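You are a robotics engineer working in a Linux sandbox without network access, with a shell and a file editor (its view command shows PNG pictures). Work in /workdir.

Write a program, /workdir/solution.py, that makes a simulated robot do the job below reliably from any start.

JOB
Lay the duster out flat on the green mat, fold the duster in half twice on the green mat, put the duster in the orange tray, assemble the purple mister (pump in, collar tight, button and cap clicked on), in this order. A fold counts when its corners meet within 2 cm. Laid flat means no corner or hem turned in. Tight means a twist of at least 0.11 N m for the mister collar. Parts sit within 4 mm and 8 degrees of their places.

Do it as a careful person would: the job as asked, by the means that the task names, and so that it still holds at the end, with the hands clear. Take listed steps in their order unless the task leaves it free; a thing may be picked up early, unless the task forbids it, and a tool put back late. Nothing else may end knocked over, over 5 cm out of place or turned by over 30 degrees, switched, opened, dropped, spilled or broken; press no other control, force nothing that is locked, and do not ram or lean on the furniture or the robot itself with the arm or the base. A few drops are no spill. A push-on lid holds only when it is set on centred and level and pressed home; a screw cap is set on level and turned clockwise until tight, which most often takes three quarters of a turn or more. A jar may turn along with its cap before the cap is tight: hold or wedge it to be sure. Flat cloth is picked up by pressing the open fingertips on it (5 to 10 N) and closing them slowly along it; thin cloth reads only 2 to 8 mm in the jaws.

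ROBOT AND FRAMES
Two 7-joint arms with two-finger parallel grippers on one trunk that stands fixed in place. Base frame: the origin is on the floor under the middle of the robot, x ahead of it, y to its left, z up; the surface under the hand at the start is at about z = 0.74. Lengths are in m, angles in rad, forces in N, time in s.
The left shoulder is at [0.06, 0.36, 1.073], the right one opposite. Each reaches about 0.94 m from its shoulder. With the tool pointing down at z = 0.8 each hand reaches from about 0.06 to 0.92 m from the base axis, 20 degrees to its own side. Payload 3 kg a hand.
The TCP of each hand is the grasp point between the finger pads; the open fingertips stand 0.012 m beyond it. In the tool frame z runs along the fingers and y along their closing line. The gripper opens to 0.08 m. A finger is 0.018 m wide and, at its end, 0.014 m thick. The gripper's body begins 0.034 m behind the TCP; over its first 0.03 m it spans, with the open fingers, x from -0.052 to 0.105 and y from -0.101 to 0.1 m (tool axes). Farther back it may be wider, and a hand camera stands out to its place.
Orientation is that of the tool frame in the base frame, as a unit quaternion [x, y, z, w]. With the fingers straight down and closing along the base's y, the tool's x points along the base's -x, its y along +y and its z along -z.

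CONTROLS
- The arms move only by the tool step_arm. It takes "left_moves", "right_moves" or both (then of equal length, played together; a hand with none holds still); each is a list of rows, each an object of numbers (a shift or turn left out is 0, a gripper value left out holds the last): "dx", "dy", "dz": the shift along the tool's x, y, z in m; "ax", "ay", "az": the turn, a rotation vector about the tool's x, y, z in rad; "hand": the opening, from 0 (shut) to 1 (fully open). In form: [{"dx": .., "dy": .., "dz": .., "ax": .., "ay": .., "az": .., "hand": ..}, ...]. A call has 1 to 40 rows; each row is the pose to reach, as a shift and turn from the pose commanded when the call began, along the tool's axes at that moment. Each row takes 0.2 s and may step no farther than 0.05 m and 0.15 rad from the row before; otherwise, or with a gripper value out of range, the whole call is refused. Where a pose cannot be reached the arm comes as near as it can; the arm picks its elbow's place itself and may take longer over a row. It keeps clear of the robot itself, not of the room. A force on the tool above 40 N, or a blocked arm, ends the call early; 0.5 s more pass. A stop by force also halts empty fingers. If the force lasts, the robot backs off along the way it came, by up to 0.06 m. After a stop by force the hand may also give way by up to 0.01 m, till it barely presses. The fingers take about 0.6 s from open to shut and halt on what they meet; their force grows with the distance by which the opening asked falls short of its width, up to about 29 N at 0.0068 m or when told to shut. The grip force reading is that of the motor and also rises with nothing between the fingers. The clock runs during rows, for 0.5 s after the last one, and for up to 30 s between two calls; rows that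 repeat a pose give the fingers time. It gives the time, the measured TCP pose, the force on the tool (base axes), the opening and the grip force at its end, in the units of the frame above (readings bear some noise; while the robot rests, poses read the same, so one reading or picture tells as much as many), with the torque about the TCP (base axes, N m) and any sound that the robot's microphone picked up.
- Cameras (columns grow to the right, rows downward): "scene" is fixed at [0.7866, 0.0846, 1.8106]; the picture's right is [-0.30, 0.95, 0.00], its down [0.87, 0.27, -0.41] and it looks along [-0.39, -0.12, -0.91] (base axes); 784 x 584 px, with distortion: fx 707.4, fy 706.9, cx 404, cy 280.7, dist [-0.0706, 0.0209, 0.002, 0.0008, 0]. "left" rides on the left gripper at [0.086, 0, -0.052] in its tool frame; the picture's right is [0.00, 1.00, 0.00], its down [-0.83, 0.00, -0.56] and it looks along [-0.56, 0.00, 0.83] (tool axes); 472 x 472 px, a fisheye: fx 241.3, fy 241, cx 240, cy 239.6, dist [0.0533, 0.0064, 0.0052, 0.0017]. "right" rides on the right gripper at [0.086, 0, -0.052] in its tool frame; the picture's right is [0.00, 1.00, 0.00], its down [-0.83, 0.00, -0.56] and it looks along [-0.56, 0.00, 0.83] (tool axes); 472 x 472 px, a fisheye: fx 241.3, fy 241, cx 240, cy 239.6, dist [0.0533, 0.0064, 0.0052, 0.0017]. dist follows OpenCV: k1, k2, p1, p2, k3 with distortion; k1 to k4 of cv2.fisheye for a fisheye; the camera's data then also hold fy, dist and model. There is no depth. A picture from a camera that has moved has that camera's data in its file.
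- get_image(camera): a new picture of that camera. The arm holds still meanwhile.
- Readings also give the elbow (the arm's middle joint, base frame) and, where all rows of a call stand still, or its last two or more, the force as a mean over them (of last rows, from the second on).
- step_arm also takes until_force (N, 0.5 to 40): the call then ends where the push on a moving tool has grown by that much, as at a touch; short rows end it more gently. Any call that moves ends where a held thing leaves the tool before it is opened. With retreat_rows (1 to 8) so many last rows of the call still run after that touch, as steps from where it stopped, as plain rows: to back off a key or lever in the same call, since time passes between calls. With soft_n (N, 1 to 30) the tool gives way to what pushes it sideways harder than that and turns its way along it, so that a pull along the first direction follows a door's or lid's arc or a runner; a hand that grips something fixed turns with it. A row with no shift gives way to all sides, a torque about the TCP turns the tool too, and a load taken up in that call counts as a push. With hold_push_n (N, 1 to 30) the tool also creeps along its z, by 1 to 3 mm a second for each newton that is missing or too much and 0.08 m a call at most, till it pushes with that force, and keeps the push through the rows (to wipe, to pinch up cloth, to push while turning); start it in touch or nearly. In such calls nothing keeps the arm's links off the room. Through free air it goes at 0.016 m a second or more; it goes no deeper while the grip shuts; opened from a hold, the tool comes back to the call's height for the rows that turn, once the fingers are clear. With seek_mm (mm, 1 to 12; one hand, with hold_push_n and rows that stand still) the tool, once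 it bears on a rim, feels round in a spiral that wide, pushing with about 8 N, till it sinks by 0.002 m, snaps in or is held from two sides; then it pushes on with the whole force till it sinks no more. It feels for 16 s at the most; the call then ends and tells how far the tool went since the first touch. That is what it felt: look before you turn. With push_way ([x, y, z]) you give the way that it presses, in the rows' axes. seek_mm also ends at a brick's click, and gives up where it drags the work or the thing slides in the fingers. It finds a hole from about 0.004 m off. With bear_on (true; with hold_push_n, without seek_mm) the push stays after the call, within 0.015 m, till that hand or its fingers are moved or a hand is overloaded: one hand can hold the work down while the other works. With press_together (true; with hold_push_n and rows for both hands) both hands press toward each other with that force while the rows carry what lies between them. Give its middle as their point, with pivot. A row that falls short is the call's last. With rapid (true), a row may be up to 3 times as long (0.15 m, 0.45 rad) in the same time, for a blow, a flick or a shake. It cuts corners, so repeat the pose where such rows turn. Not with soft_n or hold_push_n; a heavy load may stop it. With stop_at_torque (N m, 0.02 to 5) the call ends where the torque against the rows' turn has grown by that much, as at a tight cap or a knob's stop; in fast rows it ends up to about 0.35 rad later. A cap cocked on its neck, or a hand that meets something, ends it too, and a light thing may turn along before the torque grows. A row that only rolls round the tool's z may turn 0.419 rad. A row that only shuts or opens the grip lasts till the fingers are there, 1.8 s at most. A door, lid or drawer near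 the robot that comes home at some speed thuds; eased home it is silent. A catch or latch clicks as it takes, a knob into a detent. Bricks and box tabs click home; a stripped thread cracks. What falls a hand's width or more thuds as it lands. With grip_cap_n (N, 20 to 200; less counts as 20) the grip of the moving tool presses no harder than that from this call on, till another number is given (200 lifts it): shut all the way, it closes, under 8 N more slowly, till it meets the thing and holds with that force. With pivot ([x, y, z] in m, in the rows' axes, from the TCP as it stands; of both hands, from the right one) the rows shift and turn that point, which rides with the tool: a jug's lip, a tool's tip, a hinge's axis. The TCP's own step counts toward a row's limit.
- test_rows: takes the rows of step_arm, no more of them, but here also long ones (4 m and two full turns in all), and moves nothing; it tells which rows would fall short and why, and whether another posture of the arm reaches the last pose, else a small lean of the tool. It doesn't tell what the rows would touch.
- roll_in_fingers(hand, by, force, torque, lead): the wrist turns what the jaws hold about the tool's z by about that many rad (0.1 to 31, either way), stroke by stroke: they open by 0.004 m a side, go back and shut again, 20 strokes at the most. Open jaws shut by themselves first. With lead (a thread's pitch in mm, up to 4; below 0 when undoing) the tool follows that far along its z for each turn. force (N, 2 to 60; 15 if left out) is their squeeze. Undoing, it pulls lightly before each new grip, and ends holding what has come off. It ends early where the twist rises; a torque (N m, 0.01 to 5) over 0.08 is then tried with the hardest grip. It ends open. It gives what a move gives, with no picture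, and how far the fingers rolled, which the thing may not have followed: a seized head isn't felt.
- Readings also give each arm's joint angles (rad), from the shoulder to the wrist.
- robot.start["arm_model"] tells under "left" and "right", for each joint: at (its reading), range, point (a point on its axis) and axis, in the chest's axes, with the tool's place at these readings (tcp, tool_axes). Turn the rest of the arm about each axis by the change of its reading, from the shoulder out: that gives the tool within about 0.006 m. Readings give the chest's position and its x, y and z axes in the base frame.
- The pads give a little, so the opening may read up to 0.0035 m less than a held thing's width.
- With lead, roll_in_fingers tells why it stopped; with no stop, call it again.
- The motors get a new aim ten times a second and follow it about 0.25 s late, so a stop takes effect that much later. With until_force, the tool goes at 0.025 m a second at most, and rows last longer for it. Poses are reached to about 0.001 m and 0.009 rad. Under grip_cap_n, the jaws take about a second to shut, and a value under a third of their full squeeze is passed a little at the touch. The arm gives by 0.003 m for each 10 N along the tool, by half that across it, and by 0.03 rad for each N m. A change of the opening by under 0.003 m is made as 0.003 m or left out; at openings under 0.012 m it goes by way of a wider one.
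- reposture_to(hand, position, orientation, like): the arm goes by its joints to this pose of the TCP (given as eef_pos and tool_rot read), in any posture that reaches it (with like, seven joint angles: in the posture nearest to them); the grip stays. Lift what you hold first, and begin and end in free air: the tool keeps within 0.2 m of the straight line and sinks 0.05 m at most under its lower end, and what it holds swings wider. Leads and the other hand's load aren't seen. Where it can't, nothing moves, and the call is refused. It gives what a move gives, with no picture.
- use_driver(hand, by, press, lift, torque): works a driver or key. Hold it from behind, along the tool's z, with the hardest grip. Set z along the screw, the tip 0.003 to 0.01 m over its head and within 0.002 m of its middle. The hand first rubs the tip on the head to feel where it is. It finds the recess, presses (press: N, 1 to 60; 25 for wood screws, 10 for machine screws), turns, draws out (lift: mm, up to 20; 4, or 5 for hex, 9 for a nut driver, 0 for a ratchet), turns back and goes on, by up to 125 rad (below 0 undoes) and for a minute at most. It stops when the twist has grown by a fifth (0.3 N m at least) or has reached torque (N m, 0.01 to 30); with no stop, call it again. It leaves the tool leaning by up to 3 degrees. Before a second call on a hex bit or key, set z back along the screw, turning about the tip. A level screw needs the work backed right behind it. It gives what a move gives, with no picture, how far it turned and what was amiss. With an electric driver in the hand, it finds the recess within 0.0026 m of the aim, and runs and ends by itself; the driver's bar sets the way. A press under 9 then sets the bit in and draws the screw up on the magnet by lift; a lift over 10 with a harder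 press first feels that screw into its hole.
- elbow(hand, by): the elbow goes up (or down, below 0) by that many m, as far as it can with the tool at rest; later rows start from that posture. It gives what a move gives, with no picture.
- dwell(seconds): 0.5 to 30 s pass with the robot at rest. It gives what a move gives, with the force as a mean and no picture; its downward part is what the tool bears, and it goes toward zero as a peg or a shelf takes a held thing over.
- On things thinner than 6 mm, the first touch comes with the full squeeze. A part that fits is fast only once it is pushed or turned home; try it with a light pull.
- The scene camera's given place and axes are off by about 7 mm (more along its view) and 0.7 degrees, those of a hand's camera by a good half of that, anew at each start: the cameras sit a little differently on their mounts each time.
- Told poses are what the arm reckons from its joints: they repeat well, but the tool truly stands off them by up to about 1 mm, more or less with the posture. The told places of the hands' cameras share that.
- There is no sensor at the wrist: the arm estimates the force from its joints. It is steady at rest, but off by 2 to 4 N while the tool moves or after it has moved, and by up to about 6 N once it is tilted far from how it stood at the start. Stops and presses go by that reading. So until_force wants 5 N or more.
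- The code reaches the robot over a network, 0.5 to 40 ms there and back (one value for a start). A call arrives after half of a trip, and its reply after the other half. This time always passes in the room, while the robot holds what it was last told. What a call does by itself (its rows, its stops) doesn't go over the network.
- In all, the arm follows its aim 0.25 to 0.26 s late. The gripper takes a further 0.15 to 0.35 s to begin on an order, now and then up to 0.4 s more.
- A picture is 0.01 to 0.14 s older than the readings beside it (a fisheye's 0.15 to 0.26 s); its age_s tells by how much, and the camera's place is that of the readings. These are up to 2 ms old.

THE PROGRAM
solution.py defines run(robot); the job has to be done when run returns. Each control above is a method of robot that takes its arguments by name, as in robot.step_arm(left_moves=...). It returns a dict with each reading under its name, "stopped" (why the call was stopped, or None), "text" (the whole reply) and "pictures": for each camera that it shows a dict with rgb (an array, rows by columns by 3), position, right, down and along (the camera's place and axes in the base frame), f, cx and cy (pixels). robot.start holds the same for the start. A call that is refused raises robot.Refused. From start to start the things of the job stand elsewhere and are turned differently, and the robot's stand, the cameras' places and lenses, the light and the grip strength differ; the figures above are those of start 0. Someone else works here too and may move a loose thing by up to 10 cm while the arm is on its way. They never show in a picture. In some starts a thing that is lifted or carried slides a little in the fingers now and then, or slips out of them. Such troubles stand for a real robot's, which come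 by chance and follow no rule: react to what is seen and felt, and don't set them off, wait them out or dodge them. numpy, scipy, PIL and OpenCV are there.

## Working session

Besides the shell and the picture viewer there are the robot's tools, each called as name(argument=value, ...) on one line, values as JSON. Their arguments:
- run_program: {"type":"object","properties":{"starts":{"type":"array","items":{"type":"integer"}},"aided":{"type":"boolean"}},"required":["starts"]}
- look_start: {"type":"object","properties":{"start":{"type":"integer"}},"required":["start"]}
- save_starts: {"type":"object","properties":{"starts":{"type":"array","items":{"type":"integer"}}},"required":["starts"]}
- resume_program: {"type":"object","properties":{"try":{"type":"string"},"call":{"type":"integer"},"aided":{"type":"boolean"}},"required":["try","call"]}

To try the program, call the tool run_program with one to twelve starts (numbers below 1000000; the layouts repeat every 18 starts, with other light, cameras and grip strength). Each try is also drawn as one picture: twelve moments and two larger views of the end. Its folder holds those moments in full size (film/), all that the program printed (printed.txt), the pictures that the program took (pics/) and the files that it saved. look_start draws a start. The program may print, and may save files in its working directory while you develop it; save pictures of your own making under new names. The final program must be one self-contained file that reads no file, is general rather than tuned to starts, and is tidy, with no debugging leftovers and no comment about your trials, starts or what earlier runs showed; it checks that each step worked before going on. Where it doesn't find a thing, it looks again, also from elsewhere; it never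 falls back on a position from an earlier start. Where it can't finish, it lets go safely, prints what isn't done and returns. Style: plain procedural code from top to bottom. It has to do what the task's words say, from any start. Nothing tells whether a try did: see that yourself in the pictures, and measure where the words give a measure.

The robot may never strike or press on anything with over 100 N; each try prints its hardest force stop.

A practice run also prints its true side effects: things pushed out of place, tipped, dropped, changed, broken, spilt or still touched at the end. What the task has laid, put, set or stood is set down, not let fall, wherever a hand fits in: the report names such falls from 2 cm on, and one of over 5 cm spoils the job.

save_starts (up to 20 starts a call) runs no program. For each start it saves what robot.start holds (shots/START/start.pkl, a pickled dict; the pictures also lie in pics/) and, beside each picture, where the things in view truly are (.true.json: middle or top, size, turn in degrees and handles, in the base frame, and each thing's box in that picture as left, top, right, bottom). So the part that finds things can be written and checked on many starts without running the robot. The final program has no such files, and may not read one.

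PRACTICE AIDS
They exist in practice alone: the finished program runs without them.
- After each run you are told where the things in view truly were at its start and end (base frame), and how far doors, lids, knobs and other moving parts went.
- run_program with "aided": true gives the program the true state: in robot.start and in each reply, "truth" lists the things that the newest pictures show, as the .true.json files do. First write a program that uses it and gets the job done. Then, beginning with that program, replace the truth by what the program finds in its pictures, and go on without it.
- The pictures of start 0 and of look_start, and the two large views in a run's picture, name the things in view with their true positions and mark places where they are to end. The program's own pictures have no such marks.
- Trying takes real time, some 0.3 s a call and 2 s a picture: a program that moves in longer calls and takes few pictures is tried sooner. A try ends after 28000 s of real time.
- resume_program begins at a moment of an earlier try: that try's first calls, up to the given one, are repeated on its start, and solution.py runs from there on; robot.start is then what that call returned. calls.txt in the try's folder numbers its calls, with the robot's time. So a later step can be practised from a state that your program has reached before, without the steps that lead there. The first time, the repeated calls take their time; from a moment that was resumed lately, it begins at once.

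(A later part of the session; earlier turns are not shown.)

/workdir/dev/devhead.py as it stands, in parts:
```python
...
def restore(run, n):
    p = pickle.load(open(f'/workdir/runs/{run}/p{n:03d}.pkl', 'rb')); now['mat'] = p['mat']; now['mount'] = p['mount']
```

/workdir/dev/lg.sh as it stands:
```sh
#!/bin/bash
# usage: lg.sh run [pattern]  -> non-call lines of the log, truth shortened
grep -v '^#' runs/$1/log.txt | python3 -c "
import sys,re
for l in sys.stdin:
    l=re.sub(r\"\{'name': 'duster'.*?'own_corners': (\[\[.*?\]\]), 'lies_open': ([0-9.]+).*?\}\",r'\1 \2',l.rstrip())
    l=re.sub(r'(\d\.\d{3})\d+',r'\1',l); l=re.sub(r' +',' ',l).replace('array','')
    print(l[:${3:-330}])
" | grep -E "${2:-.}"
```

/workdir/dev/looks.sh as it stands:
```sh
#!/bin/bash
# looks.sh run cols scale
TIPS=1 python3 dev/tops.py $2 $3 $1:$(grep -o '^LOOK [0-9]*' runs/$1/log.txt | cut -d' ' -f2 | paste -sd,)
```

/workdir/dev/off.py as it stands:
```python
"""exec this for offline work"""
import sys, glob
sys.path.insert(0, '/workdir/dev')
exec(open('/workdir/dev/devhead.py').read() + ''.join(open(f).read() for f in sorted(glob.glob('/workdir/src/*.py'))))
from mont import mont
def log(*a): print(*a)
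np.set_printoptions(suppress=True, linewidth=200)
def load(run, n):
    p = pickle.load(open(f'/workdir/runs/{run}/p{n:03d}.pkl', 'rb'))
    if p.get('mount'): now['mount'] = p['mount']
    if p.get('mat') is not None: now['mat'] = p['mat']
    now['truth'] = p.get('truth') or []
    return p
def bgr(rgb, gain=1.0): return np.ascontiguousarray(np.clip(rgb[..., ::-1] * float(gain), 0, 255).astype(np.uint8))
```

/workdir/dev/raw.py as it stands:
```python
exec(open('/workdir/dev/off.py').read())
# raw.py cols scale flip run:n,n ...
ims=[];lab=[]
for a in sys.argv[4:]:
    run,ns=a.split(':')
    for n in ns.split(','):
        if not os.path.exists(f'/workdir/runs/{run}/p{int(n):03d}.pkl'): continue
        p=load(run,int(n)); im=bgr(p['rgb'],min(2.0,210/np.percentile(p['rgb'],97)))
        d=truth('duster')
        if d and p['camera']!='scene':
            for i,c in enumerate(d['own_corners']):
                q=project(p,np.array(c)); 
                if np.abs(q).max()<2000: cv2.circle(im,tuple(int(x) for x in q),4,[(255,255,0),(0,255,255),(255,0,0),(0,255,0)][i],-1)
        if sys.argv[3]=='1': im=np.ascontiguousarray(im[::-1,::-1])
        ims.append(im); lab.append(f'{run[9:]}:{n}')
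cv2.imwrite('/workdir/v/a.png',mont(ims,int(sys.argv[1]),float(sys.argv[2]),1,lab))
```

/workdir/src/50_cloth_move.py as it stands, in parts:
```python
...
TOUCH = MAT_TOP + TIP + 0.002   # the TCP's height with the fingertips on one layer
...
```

resume_program(try="021_start6", call=88, aided=true)

```text
start 6: the program ran to its end; ended at 207 s after 69 calls; force stops 2, the hardest at 40 N; side effects: none; picture: runs/024_start6/film.png
truly, at the start (base frame, m): duster middle [0.496, 0.126, 0.764], its own corners [[0.473, 0.079, 0.744], [0.434, 0.136, 0.754], [0.575, 0.151, 0.744], [0.564, 0.084, 0.745]], 19% lying open; green mat top [0.475, 0.068, 0.743], turned 90.0 degrees; duster tray top [0.623, -0.262, 0.744], turned -93.0 degrees; mister pump middle [0.409, -0.335, 0.817], turned -90.0 degrees; mister collar middle [0.35, -0.326, 0.76], turned -174.0 degrees; spray button middle [0.4, -0.274, 0.756], turned 136.0 degrees; mister cap middle [0.334, -0.216, 0.762], turned 87.0 degrees; coriander pot middle [0.485, -0.425, 0.767], turned 90.0 degrees; cumin pot middle [0.565, -0.425, 0.767], turned 90.0 degrees; salt pot middle [0.405, -0.425, 0.767], turned 90.0 degrees; spice spoon middle [0.636, -0.43, 0.779], turned -90.0 degrees; chilli pot middle [0.485, -0.507, 0.767], turned 90.0 degrees; pepper pot middle [0.405, -0.507, 0.767], turned 90.0 degrees; spice spoon middle [0.636, -0.5, 0.779], turned -90.0 degrees; turmeric pot middle [0.325, -0.425, 0.767], turned 90.0 degrees; mister bottle middle [0.39, -0.188, 0.81], turned -90.0 degrees
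truly, at the end (base frame, m): duster middle [0.444, 0.103, 0.748], its own corners [[0.571, 0.262, 0.745], [0.586, -0.032, 0.748], [0.317, -0.052, 0.744], [0.39, 0.207, 0.744]], 82% lying open; green mat top [0.475, 0.068, 0.743], turned 90.0 degrees; duster tray top [0.623, -0.262, 0.744], turned -93.0 degrees; mister pump middle [0.409, -0.335, 0.817], turned -90.0 degrees; mister collar middle [0.35, -0.326, 0.76], turned -174.0 degrees; spray button middle [0.4, -0.274, 0.756], turned 136.0 degrees; mister cap middle [0.334, -0.216, 0.762], turned 85.0 degrees; salt pot middle [0.405, -0.425, 0.767], turned 90.0 degrees; mister bottle middle [0.39, -0.188, 0.81], turned -90.0 degrees; turmeric pot middle [0.325, -0.425, 0.767], turned 90.0 degrees; coriander pot middle [0.485, -0.425, 0.767], turned 90.0 degrees; mister board middle [0.375, -0.25, 0.786], turned -90.0 degrees; pepper pot middle [0.405, -0.507, 0.767], turned 90.0 degrees; cardamom pot middle [0.325, -0.507, 0.767], turned 90.0 degrees; chilli pot middle [0.485, -0.507, 0.767], turned 90.0 degrees; cumin pot middle [0.565, -0.425, 0.767], turned 90.0 degrees
truly, parts that move: brown carton right top flap turns from 90 (shut) to 0 (open) degrees: -0 at the start, -0 to -0 on the way, -0 at the end; brown carton right wall turns from 90 (shut) to 0 (open) degrees: 2 at the start, 2 to 2 on the way, 2 at the end; brown carton back top flap turns from 90 (shut) to 0 (open) degrees: 0 at the start, 0 to 0 on the way, 0 at the end; brown carton back wall turns from 90 (shut) to 0 (open) degrees: 178 at the start, 178 to 178 on the way, 178 at the end; brown carton right bottom flap turns from 90 (shut) to 0 (open) degrees: -0 at the start, -0 to -0 on the way, -0 at the end; brown carton back bottom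 flap turns from 90 (shut) to 0 (open) degrees: 0 at the start, 0 to 0 on the way, 0 at the end
```

```bash
cd /workdir && dev/lg.sh 024_start6 'LOOK|PINCH|MISS|DRAG|PRESS|GRIPPED' 200; dev/looks.sh 024_start6 6 0.55
```

```text
LOOK 1 flat? call 5 t 119.7 0.939 [(292, 5), (294, 10), (274, 30), (290, 10)] [[0.692, 0.059, 0.742], [0.506, -0.17, 0.746], [0.28, 0.013, 0.744], [0.473, 0.225, 0.746]] 0.93
PINCH -0.002 [('left', 0.757, 0.008, 6.5), ('right', 0.757, 0.002, 1.9)]
PRESS [(0.0, [-0.1, 2.0, 8.3]), (0.0, [-0.3, 0.4, 4.9])] [[0.615, 0.247, 0.745], [0.624, -0.048, 0.752], [0.378, -0.061, 0.744], [0.378, 0.216, 0.744]] 0.82
DRAG [(0.0, [9.4, 1.6, 15.1]), (0.0, [4.9, 0.6, 7.7])] [[0.612, 0.23, 0.745], [0.589, -0.061, 0.753], [0.345, -0.06, 0.744], [0.351, 0.213, 0.744]] 0.83
DRAG [(0.0, [10.2, -3.3, 23.3]), (0.0, [9.1, 1.6, 12.6])] [[0.571, 0.224, 0.745], [0.547, -0.07, 0.753], [0.303, -0.06, 0.744], [0.323, 0.214, 0.744]] 0.82
LOOK 8 flat? call 36 t 166.0 0.854 [(264, 8), (302, 4), (251, 5), (296, 4)] [[0.57, 0.223, 0.745], [0.543, -0.07, 0.753], [0.302, -0.059, 0.744], [0.325, 0.214, 0.744]] 0.83
PINCH -0.002 [('left', 0.759, 0.002, 6.4), ('right', 0.759, 0.002, 1.0)]
PRESS [(0.0, [-2.9, 1.7, 8.4]), (0.0, [-0.8, -0.8, 5.3])] [[0.571, 0.262, 0.745], [0.586, -0.032, 0.748], [0.395, -0.05, 0.744], [0.379, 0.204, 0.745]] 0.65
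DRAG [(0.0, [6.1, 3.5, 14.1]), (0.0, [7.0, 0.7, 10.3])] [[0.571, 0.262, 0.745], [0.586, -0.032, 0.748], [0.361, -0.049, 0.744], [0.378, 0.202, 0.743]] 0.7
DRAG [(0.0, [0.7, 1.4, 0.5]), (0.0, [3.1, 0.4, 5.5])] [[0.571, 0.262, 0.745], [0.586, -0.032, 0.748], [0.317, -0.051, 0.744], [0.39, 0.207, 0.744]] 0.81
LOOK 15 flat? call 69 t 206.8 0.841 [(282, 5), (296, 6), (409, 150)] [[0.571, 0.262, 0.745], [0.586, -0.032, 0.748], [0.317, -0.052, 0.744], [0.39, 0.207, 0.744]] 0.82
MISS no hem
```

View /workdir/v/a.png

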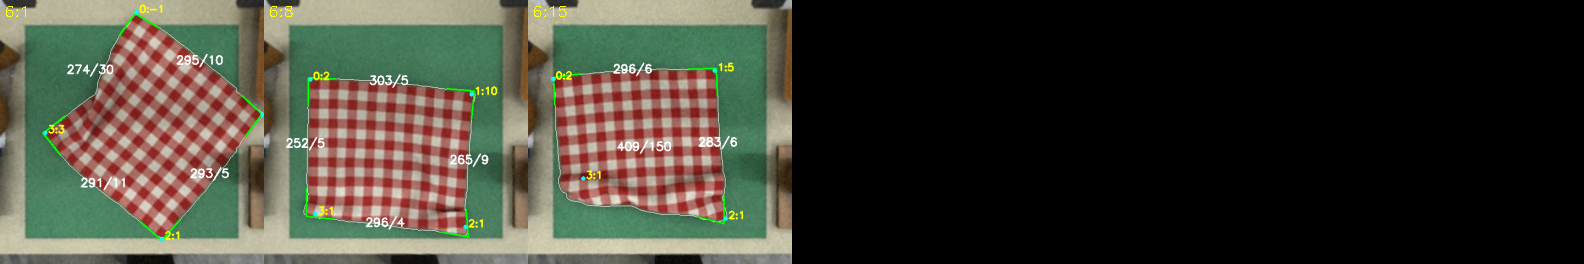

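```bash
cd /workdir && python3 dev/raw.py 4 0.8 0 024_start6:2,3,9,10 023_start6:2,4,6,8
```

```text
(no output)
```

View /workdir/v/a.png

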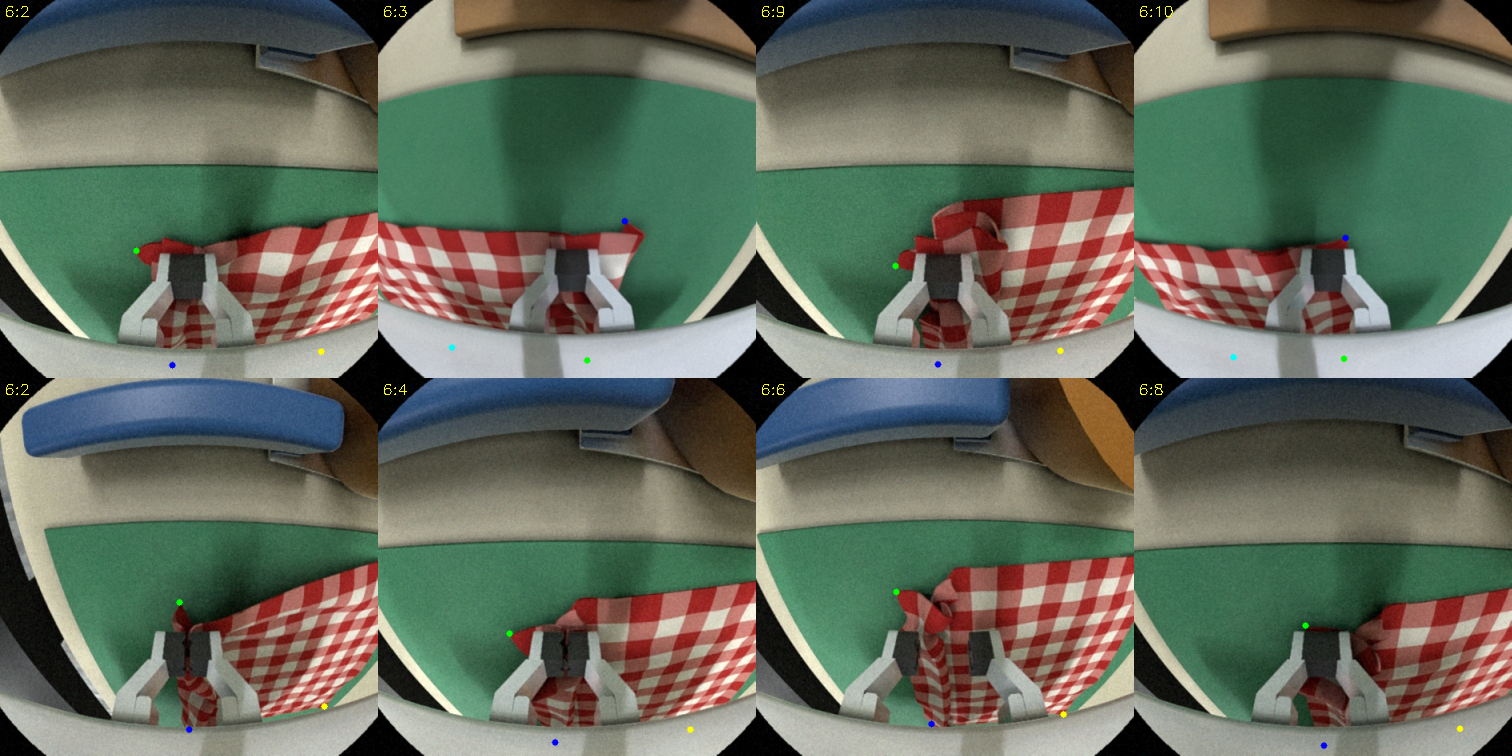

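```bash
cd /workdir
grep '^#' runs/021_start15/log.txt | grep -i "reach\|stopped" | sed 's/F\[[^]]*\]//g' | cut -c1-420; grep REFUSED runs/021_start15/log.txt | cut -c1-400; grep '^#' runs/021_start3/log.txt | sed -n '89,100p' | sed 's/F\[[^]]*\]//g;s/J\[[^]]*\]//g' | cut -c1-260 | grep -v reposture; for k in 0; do dev/lg.sh 021_start$k 'HANG|TAKEN' 260|head -2; done;  dev/lg.sh 019_start17 'HANG|TAKEN' 260|head -2
```

```text
#74 t=97.7 (10s)  n11  L [0.5338, 0.0976, 0.804] [-0.58, -0.0, -0.01]  w0.0082 J[0.5, 0.5, -0.0, 2.2, 0.0, 0.4, -0.1] R [0.738, -0.0431, 0.8633] [2.57, -0.0, -0.0]  w0.002 J[2.9, -1.6, -1.6, 1.2, -1.6, 1.6, -1.7] | right hand out of reach, approached as far as the arm can: row 10 (row 10: joint 1 at its end (1 is at the shoulder); short by 0.016 m and 0.0 rad)
#78 t=101.0 (3s)  n2  R [0.7415, -0.0493, 0.9165] [2.57, 0.01, -0.0]  w0.0398 J[2.9, -1.4, -1.6, 1.2, -1.4, 1.6, -1.7] | right hand out of reach, approached as far as the arm can: row 2 (row 2: joint 1 at its end (1 is at the shoulder); short by 0.03 m and 0.0 rad)
#80 t=102.4 (2s)  n2  R [0.7418, -0.0502, 0.931] [2.57, 0.01, -0.0]  w0.0398 J[2.9, -1.4, -1.6, 1.2, -1.4, 1.6, -1.7] | right hand out of reach, approached as far as the arm can: row 1 (row 1: joint 1 at its end (1 is at the shoulder); short by 0.025 m and 0.0 rad)
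#81 t=103.1 (2s)  n2  R [0.7422, -0.0522, 0.95] [2.56, 0.0, -0.0]  w0.0398 J[2.9, -1.4, -1.6, 1.2, -1.4, 1.6, -1.7] | right hand out of reach, approached as far as the arm can: row 1 (row 1: joint 1 at its end (1 is at the shoulder); short by 0.056 m and 0.0 rad)
#82 t=105.0 (6s)  n17  L [0.6088, 0.0369, 1.0806] [-1.05, 0.0, 0.0]  w0.0082 J[0.5, 0.3, 0.1, 1.7, -0.0, 1.2, -0.5] | left hand out of reach, approached as far as the arm can: row 7 (row 7: the arm would meet the other arm; short by 0.046 m and 0.07 rad)
#85 t=107.9 (1s)  n1  R [0.7425, -0.0527, 0.96] [2.56, 0.01, -0.0]  w0.0398 J[2.9, -1.4, -1.6, 1.2, -1.4, 1.6, -1.7] | right hand out of reach, approached as far as the arm can: row 1 (row 1: joint 1 at its end (1 is at the shoulder); short by 0.02 m and 0.0 rad)
#86 t=108.8 (1s)  n4  L [0.6165, 0.0313, 1.1299] [-0.74, 0.0, 0.11]  w0.0405 J[0.5, 0.4, 0.0, 1.4, 0.0, 1.5, -0.2] | left hand out of reach, approached as far as the arm can: row 2 (row 2: the arm would meet the other arm; short by 0.022 m and 0.227 rad)
#128 t=169.9 (9s)  n11  L [0.5325, 0.1, 0.803] [-0.57, -0.0, 0.0]  w0.002 J[0.5, 0.4, 0.0, 2.2, -0.0, 0.4, -0.1] R [0.739, -0.0444, 0.8651] [2.57, -0.0, -0.0]  w0.002 J[2.9, -1.6, -1.6, 1.2, -1.6, 1.6, -1.7] | right hand out of reach, approached as far as the arm can: row 10 (row 10: joint 1 at its end (1 is at the shoulder); short by 0.016 m and 0.0 rad)
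#132 t=172.2 (3s)  n2  R [0.7387, -0.0462, 0.9066] [2.57, -0.0, -0.0]  w0.0398 J[2.9, -1.5, -1.6, 1.2, -1.5, 1.6, -1.7] | right hand out of reach, approached as far as the arm can: row 2 (row 2: joint 1 at its end (1 is at the shoulder); short by 0.039 m and 0.0 rad)
#134 t=173.6 (2s)  n2  R [0.7397, -0.0478, 0.9264] [2.57, -0.0, -0.0]  w0.0398 J[2.9, -1.4, -1.6, 1.2, -1.4, 1.6, -1.7] | right hand out of reach, approached as far as the arm can: row 1 (row 1: joint 1 at its end (1 is at the shoulder); short by 0.02 m and 0.0 rad)
#135 t=174.3 (2s)  n2  R [0.7403, -0.0497, 0.9481] [2.57, 0.0, -0.01]  w0.0398 J[2.9, -1.4, -1.6, 1.2, -1.4, 1.6, -1.7] | right hand out of reach, approached as far as the arm can: row 1 (row 1: joint 1 at its end (1 is at the shoulder); short by 0.055 m and 0.0 rad)
#136 t=176.1 (6s)  n17  L [0.6073, 0.0375, 1.0737] [-1.04, 0.01, 0.0]  w0.002 J[0.4, 0.3, 0.1, 1.7, -0.0, 1.2, -0.5] | left hand out of reach, approached as far as the arm can: row 6 (row 6: the arm would meet the other arm; short by 0.005 m and 0.0 rad)
#139 t=180.1 (1s)  n1  R [0.7408, -0.0513, 0.9594] [2.56, 0.0, -0.01]  w0.0398 J[2.9, -1.4, -1.6, 1.2, -1.4, 1.6, -1.7] | right hand out of reach, approached as far as the arm can: row 1 (row 1: joint 1 at its end (1 is at the shoulder); short by 0.021 m and 0.0 rad)
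#140 t=181.0 (1s)  n4  L [0.6144, 0.0327, 1.1265] [-0.74, 0.01, 0.11]  w0.0398 J[1.1, 0.4, -0.8, 1.4, 0.4, 1.5, -0.4] | left hand out of reach, approached as far as the arm can: row 2 (row 2: the arm would meet the other arm; short by 0.022 m and 0.244 rad)
REFUSED left [0.633 0.018 1.059 0.    0.    0.4  ] [ 0.48  0.68 -0.    1.07  0.18  1.75  0.48] it found no way there; nothing moved
REFUSED left [0.633 0.018 1.059 0.    0.    0.4  ] [ 0.48  0.68 -0.    1.07  0.18  1.75  0.48] it found no way there; nothing moved
#90 t=127.7 (2s)  n4  L [0.5618, 0.2071, 0.7966] [-1.55, 0.1, 0.0]  w0.0446  
#91 t=128.5 (2s)  n1  L [0.5625, 0.2067, 0.7696] [-1.55, 0.09, -0.0]  w0.0446  
#92 t=129.6 (3s)  n3  L [0.5632, 0.2079, 0.7581] [-1.56, 0.1, 0.01]  w0.0445  
#93 t=135.1 (13s)  n1  L [0.5622, 0.2075, 0.7582] [-1.56, 0.1, 0.01]  w0.0078  
#94 t=136.2 (4s)  n11  L [0.5555, 0.2006, 0.9157] [-1.53, 0.09, 0.01]  w0.0  | stopped in row 3 (left hand): the held thing left the tool; the commanded pose is now the measured one
#96 t=138.9 (1s)  n1  R [0.3262, 0.0163, 1.1503] [0.6, 0.42, -0.62]  w0.0798  
#97 image right -> p019
#99 t=144.1 (2s)  n1  R [0.5673, -0.0383, 1.151] [2.1, 0.65, 0.38]  w0.0798  
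#100 image right -> p020
HANG [0.475 0.068 1.36 ] lowest [0.432 0.032 1.132 ] grip [0.505 0.053 1.154] [[0.436, 0.034, 1.118], [0.424, 0.097, 1.221], [0.477, 0.092, 1.217], [0.556, 0.055, 1.145]] 0.13
TAKEN 0.002 0.0 [[0.466, 0.07, 1.122], [0.43, 0.099, 1.219], [0.479, 0.092, 1.217], [0.541, 0.07, 1.15]] 0.11
HANG [0.624 0.168 1.36 ] lowest [0.610 0.102 1.036 ] grip [0.611 0.113 1.058] [[0.696, 0.18, 1.145], [0.63, 0.187, 1.371], [0.65, 0.156, 1.149], [0.613, 0.094, 1.032]] 0.15
TAKEN 0.002 0.0 [[0.699, 0.182, 1.147], [0.63, 0.188, 1.371], [0.652, 0.158, 1.149], [0.615, 0.079, 1.039]] 0.15
```

```bash
cd /workdir; ls; ls src dev; wc -l src/*.py
```

```text
dev
pics
runs
shots
solution.py
src
start0
v
dev:
base.py
build.py
cam.py
devhead.py
e1.py
e10.py
e11.py
e12.py
e13.py
e14.py
e15.py
e16.py
e17.py
e2.py
e3.py
e4.py
e5.py
e6.py
e7.py
e8.py
e9.py
k1.py
k2.py
k3.py
lg.sh
looks.sh
mont.py
off.py
old50.py
own.py
raw.py
show.py
sumc.py
t1.py
t2.py
tops.py
x.py

src:
10_motion.py
15_hand.py
20_camera.py
30_mat.py
40_cloth_see.py
50_cloth_move.py
  230 src/10_motion.py
   31 src/15_hand.py
  126 src/20_camera.py
   98 src/30_mat.py
   75 src/40_cloth_see.py
  333 src/50_cloth_move.py
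  893 total
```

```bash
cd /workdir; cat src/10_motion.py src/15_hand.py; ls src
```

```text
import cv2
import numpy as np
from scipy import ndimage
from scipy.optimize import least_squares
from scipy.spatial.transform import Rotation

cv2.setNumThreads(1)

TABLE = 0.74
TIP = 0.012                     # the fingertips stand this far beyond the TCP
FULL_OPEN = 0.08
HANDS = ("left", "right")
SIDE = {"left": 1.0, "right": -1.0}
SHOULDER = {"left": np.array([0.06, 0.36, 1.073]), "right": np.array([0.06, -0.36, 1.073])}
DOWN = np.diag([-1.0, 1.0, -1.0])
UP = np.array([0.0, 0.0, 1.0])

now = {}                        # the robot, its latest readings and what has been measured so far


# ---------------------------------------------------------------- poses
# A pose is [x, y, z, yaw, lean_x, lean_y]: the tool points down, is turned by yaw about the vertical
# (its camera then lies toward yaw + pi) and is leaned by a level rotation vector.

def unit(v):
    v = np.asarray(v, float)
    return v / (np.linalg.norm(v) + 1e-12)


def heading(angle):
    return np.array([np.cos(angle), np.sin(angle)])


def bearing(v):
    return float(np.arctan2(v[1], v[0]))


def wrap(angle):
    return (angle + np.pi) % (2 * np.pi) - np.pi


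def turned(vector):
    return Rotation.from_rotvec(vector).as_matrix()


def pose(xy, z, yaw, pitch=0.0, roll=0.0):
    """A positive pitch raises the hand's camera."""
    lean = pitch * heading(yaw + np.pi / 2) - roll * heading(yaw)
    return np.array([xy[0], xy[1], z, yaw, lean[0], lean[1]])


def shifted(q, by):
    return q + np.r_[by, np.zeros(6 - len(by))]


def axes(q):
    return turned([q[4], q[5], 0.0]) @ turned([0.0, 0.0, q[3]]) @ DOWN


def middle_yaw(hand, q):
    """The yaw at which the last joint is in the middle of its range."""
    wrist = q[:3] - 0.207 * axes(q)[:, 2]
    return bearing(wrist - SHOULDER[hand]) - SIDE[hand] * 0.9


def unwound(hand, q):
    """The same pose with the yaw counted so that the wrist can turn to it."""
    middle = middle_yaw(hand, q)
    return np.r_[q[:3], middle + wrap(q[3] - middle), q[4:]]


def pose_of(hand, point, matrix):
    swing = np.cross(-UP, matrix[:, 2])
    lean = unit(swing) * np.arctan2(np.linalg.norm(swing), -matrix[2, 2])
    upright = turned(-lean) @ matrix @ DOWN
    return unwound(hand, np.r_[point, bearing(upright[:, 0]), lean[:2]])


def tool(hand):
    return pose_of(hand, np.array(now[hand + "_eef_pos"]), Rotation.from_quat(now[hand + "_tool_rot"]).as_matrix())


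def stretch(hand, q):
    """The distance from the shoulder to the wrist."""
    along = axes(q)[:, 2]
    back = SHOULDER[hand] - (q[:3] - 0.207 * along)
    return float(np.linalg.norm(back - 0.088 * unit(back - along * (back @ along))))


def can_reach(hand, q):
    return 0.24 < stretch(hand, q) < 0.705 and abs(wrap(q[3] - middle_yaw(hand, q))) < 2.35


def leaned_to_reach(hand, q):
    """The pose, with the fingers leaning outward as far as the arm needs to get there."""
    out = unit((q[:3] - SHOULDER[hand])[:2])
    for lean in np.arange(0.0, 1.1, 0.02):
        trial = shifted(q, [0, 0, 0, 0, lean * out[1], -lean * out[0]])
        if stretch(hand, trial) < 0.69:
            break
    return trial


def arm_frames(hand, joints):
    """A point on each joint's axis, these axes, and the tool's place and axes."""
    model = now["arm_model"][hand]
    matrix, shift = np.array(now["chest axes"], float).T, np.array(now["chest position"], float)
    points, spins = np.array(model["point"]), np.array(model["axis"])
    steps = turned(spins * (joints - model["at"])[:, None])
    for i, step in enumerate(steps):
        point = points[i].copy()
        points[i], spins[i] = shift + matrix @ point, matrix @ spins[i]
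        shift, matrix = shift + matrix @ (point - step @ point), matrix @ step
    return points, spins, shift + matrix @ model["tcp"], matrix @ np.array(model["tool_axes"]).T


def posture(hand, q):
    """Joint angles for the pose, with the elbow up and no joint near its end; None if there are none."""
    low, high = np.array(now["arm_model"][hand]["range"]).T
    joints = np.array([0.5, 0.1, 0.0, 2.0, 0.0, 1.05, -0.4])
    start = pose_of(hand, *arm_frames(hand, joints)[2:])
    for share in np.r_[np.linspace(0.07, 1.0, 14), np.ones(26)]:
        aim = start + (unwound(hand, q) - start) * share
        points, spins, place, matrix = arm_frames(hand, joints)
        error = np.r_[aim[:3] - place, Rotation.from_matrix(axes(aim) @ matrix.T).as_rotvec()]
        jacobian = np.r_[np.cross(spins, place - points).T, spins.T]
        inverse = jacobian.T @ np.linalg.inv(jacobian @ jacobian.T + 2e-4 * np.eye(6))
        spare = np.linalg.svd(jacobian)[2][-1]
        pull = -0.5 * ((2 * joints - low - high) / (high - low)) ** 9 - 0.3 * joints * [0, 0, 1, 0, 0, 0, 0]
        change = inverse @ error + spare * (spare @ pull)
        joints = np.clip(joints + change / max(1.0, 2 * np.abs(change).max()), low + 0.04, high - 0.04)
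    return joints if np.linalg.norm(error[:3]) < 0.002 and np.linalg.norm(error[3:]) < 0.01 else None


# ---------------------------------------------------------------- moving

def order(control, **arguments):
    started = time.time()  #dev
    reply = getattr(now["robot"], control)(**arguments)
    now.update({name: value for name, value in reply.items() if name != "pictures"})
    log_call(control, arguments, reply, started)  #dev
    return reply


def opening(hand):
    return now[hand + "_gripper_width"]


def row_to(start, goal, width=None):
    back = axes(start).T
    change = np.r_[back @ (goal[:3] - start[:3]), Rotation.from_matrix(back @ axes(goal)).as_rotvec()]
    row = dict(zip(("dx", "dy", "dz", "ax", "ay", "az"), map(float, change)))
    if width is not None:
        row["hand"] = float(np.clip(width / FULL_OPEN, 0.0, 1.0))
    return row


def follow(paths, step=0.08, turn=0.3, widths=None, rest=0, **options):
    """Move the hands together through their lists of poses. Returns why they were stopped, or None."""
    widths = widths or {}
    last = {hand: tool(hand) for hand in paths}
    track = []
    for goals in zip(*paths.values()):
        goals = dict(zip(paths, goals))
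        count = max(max(np.linalg.norm((goals[h] - last[h])[:3]) / step, np.linalg.norm((goals[h] - last[h])[3:]) / turn)
                    for h in paths)
        count = max(1, int(np.ceil(count - 0.02)))
        track += [{h: last[h] + (goals[h] - last[h]) * (i + 1) / count for h in paths} for i in range(count)]
        last = goals
    track += [last] * rest
    if step > 0.048 or turn > 0.145:
        options["rapid"] = True
    while track:
        start = {hand: tool(hand) for hand in paths}
        count = 1
        while count < min(40, len(track)) and all(np.linalg.norm((track[count][h] - start[h])[3:]) < 3.0 for h in paths):
            count += 1
        rows = {h + "_moves": [row_to(start[h], goals[h], widths.get(h)) for goals in track[:count]] for h in paths}
        aim, track = track[count - 1], track[count:]
        if order("step_arm", **rows, **options)["stopped"]:
            return now["stopped"]
        if any(np.linalg.norm(gap[:3]) > 0.02 or np.linalg.norm(gap[3:]) > 0.1 for gap in (tool(h) - aim[h] for h in paths)):
            return "out of reach"
    return None


def move(hand, *goals, width=None, **options):
    return follow({hand: list(goals)}, widths={hand: width}, **options)


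def creep(hand, *goals, step=0.03, **options):
    return move(hand, *goals, step=step, turn=0.14, **options)


def set_jaws(widths, rows=1, **options):
    moves = {hand + "_moves": [{"hand": float(np.clip(width / FULL_OPEN, 0.0, 1.0))}] * rows for hand, width in widths.items()}
    return order("step_arm", **moves, **options)


def swing(hand, q):
    """Go to a pose through free air, and into a good posture for it."""
    joints = posture(hand, q)
    try:
        if joints is not None:
            return order("reposture_to", hand=hand, position=q[:3].tolist(), like=joints.tolist(),
                         orientation=Rotation.from_matrix(axes(q)).as_quat().tolist())["stopped"]
    except now["robot"].Refused as error:
        log("REFUSED", hand, q.round(3), joints.round(2), error)  #dev
        pass
    log("NO POSTURE", hand, q.round(3), joints)  #dev
    return move(hand, unwound(hand, q))


def raised(hand, q, height):
    return leaned_to_reach(hand, np.r_[q[:2], height, q[3:]]) if q[2] < height - 0.005 else q


def travel(goals, height=0.98, widths=None, **options):
    """Up to a safe height, across, and down to the goals."""
    low = {hand: [raised(hand, tool(hand), height)] for hand in goals if tool(hand)[2] < height - 0.005}
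    stop = follow(low) if low else None
    for hand, goal in goals.items():
        stop = stop or swing(hand, raised(hand, goal, height))
    return stop or follow({hand: [unwound(hand, goal)] for hand, goal in goals.items()}, widths=widths, **options)


def parking(hand):
    return pose([0.40, SIDE[hand] * 0.42 + now.get("mat", [0.0, 0.1])[1]], 1.08, 0.0)


# ---------------------------------------------------------------- the hand's shape, in the tool frame

def block(x, y, z):
    lines = [np.linspace(low, high, int(np.ceil((high - low) / 0.009)) + 1) for low, high in (x, y, z)]
    grid = np.stack(np.meshgrid(*lines, indexing="ij"), -1)
    shell = np.ones(grid.shape[:3], bool)
    shell[1:-1, 1:-1, 1:-1] = False
    return grid[shell]


BODY = np.concatenate([block((-0.021, 0.021), (-0.102, 0.102), (-0.07, -0.034)),
                       block((-0.032, 0.032), (-0.102, 0.102), (-0.105, -0.07)),
                       block((-0.053, -0.028), (-0.017, 0.017), (-0.078, -0.038)),
                       block((0.073, 0.109), (-0.016, 0.016), (-0.08, -0.044)),
                       block((0.03, 0.073), (-0.012, 0.012), (-0.1, -0.06)),
                       block((-0.045, 0.045), (-0.045, 0.045), (-0.2, -0.105)),
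                       block((-0.07, -0.03), (-0.07, -0.03), (-0.14, -0.1))])
FINGER = np.array([[x, share * np.interp(z, [-0.034, 0.0, TIP], [0.026, 0.016, 0.014]), z]
                   for x in (-0.0095, -0.003, 0.003, 0.0095) for share in (0.0, 0.33, 0.67, 1.0)
                   for z in np.linspace(-0.034, TIP, 9)])


def body_points(q):
    return q[:3] + BODY @ axes(q).T


def finger_points(q, width):
    one = FINGER + [0.0, width / 2, 0.0]
    return q[:3] + np.concatenate([one, one * [1, -1, 1]]) @ axes(q).T


10_motion.py
15_hand.py
20_camera.py
30_mat.py
40_cloth_see.py
50_cloth_move.py
```

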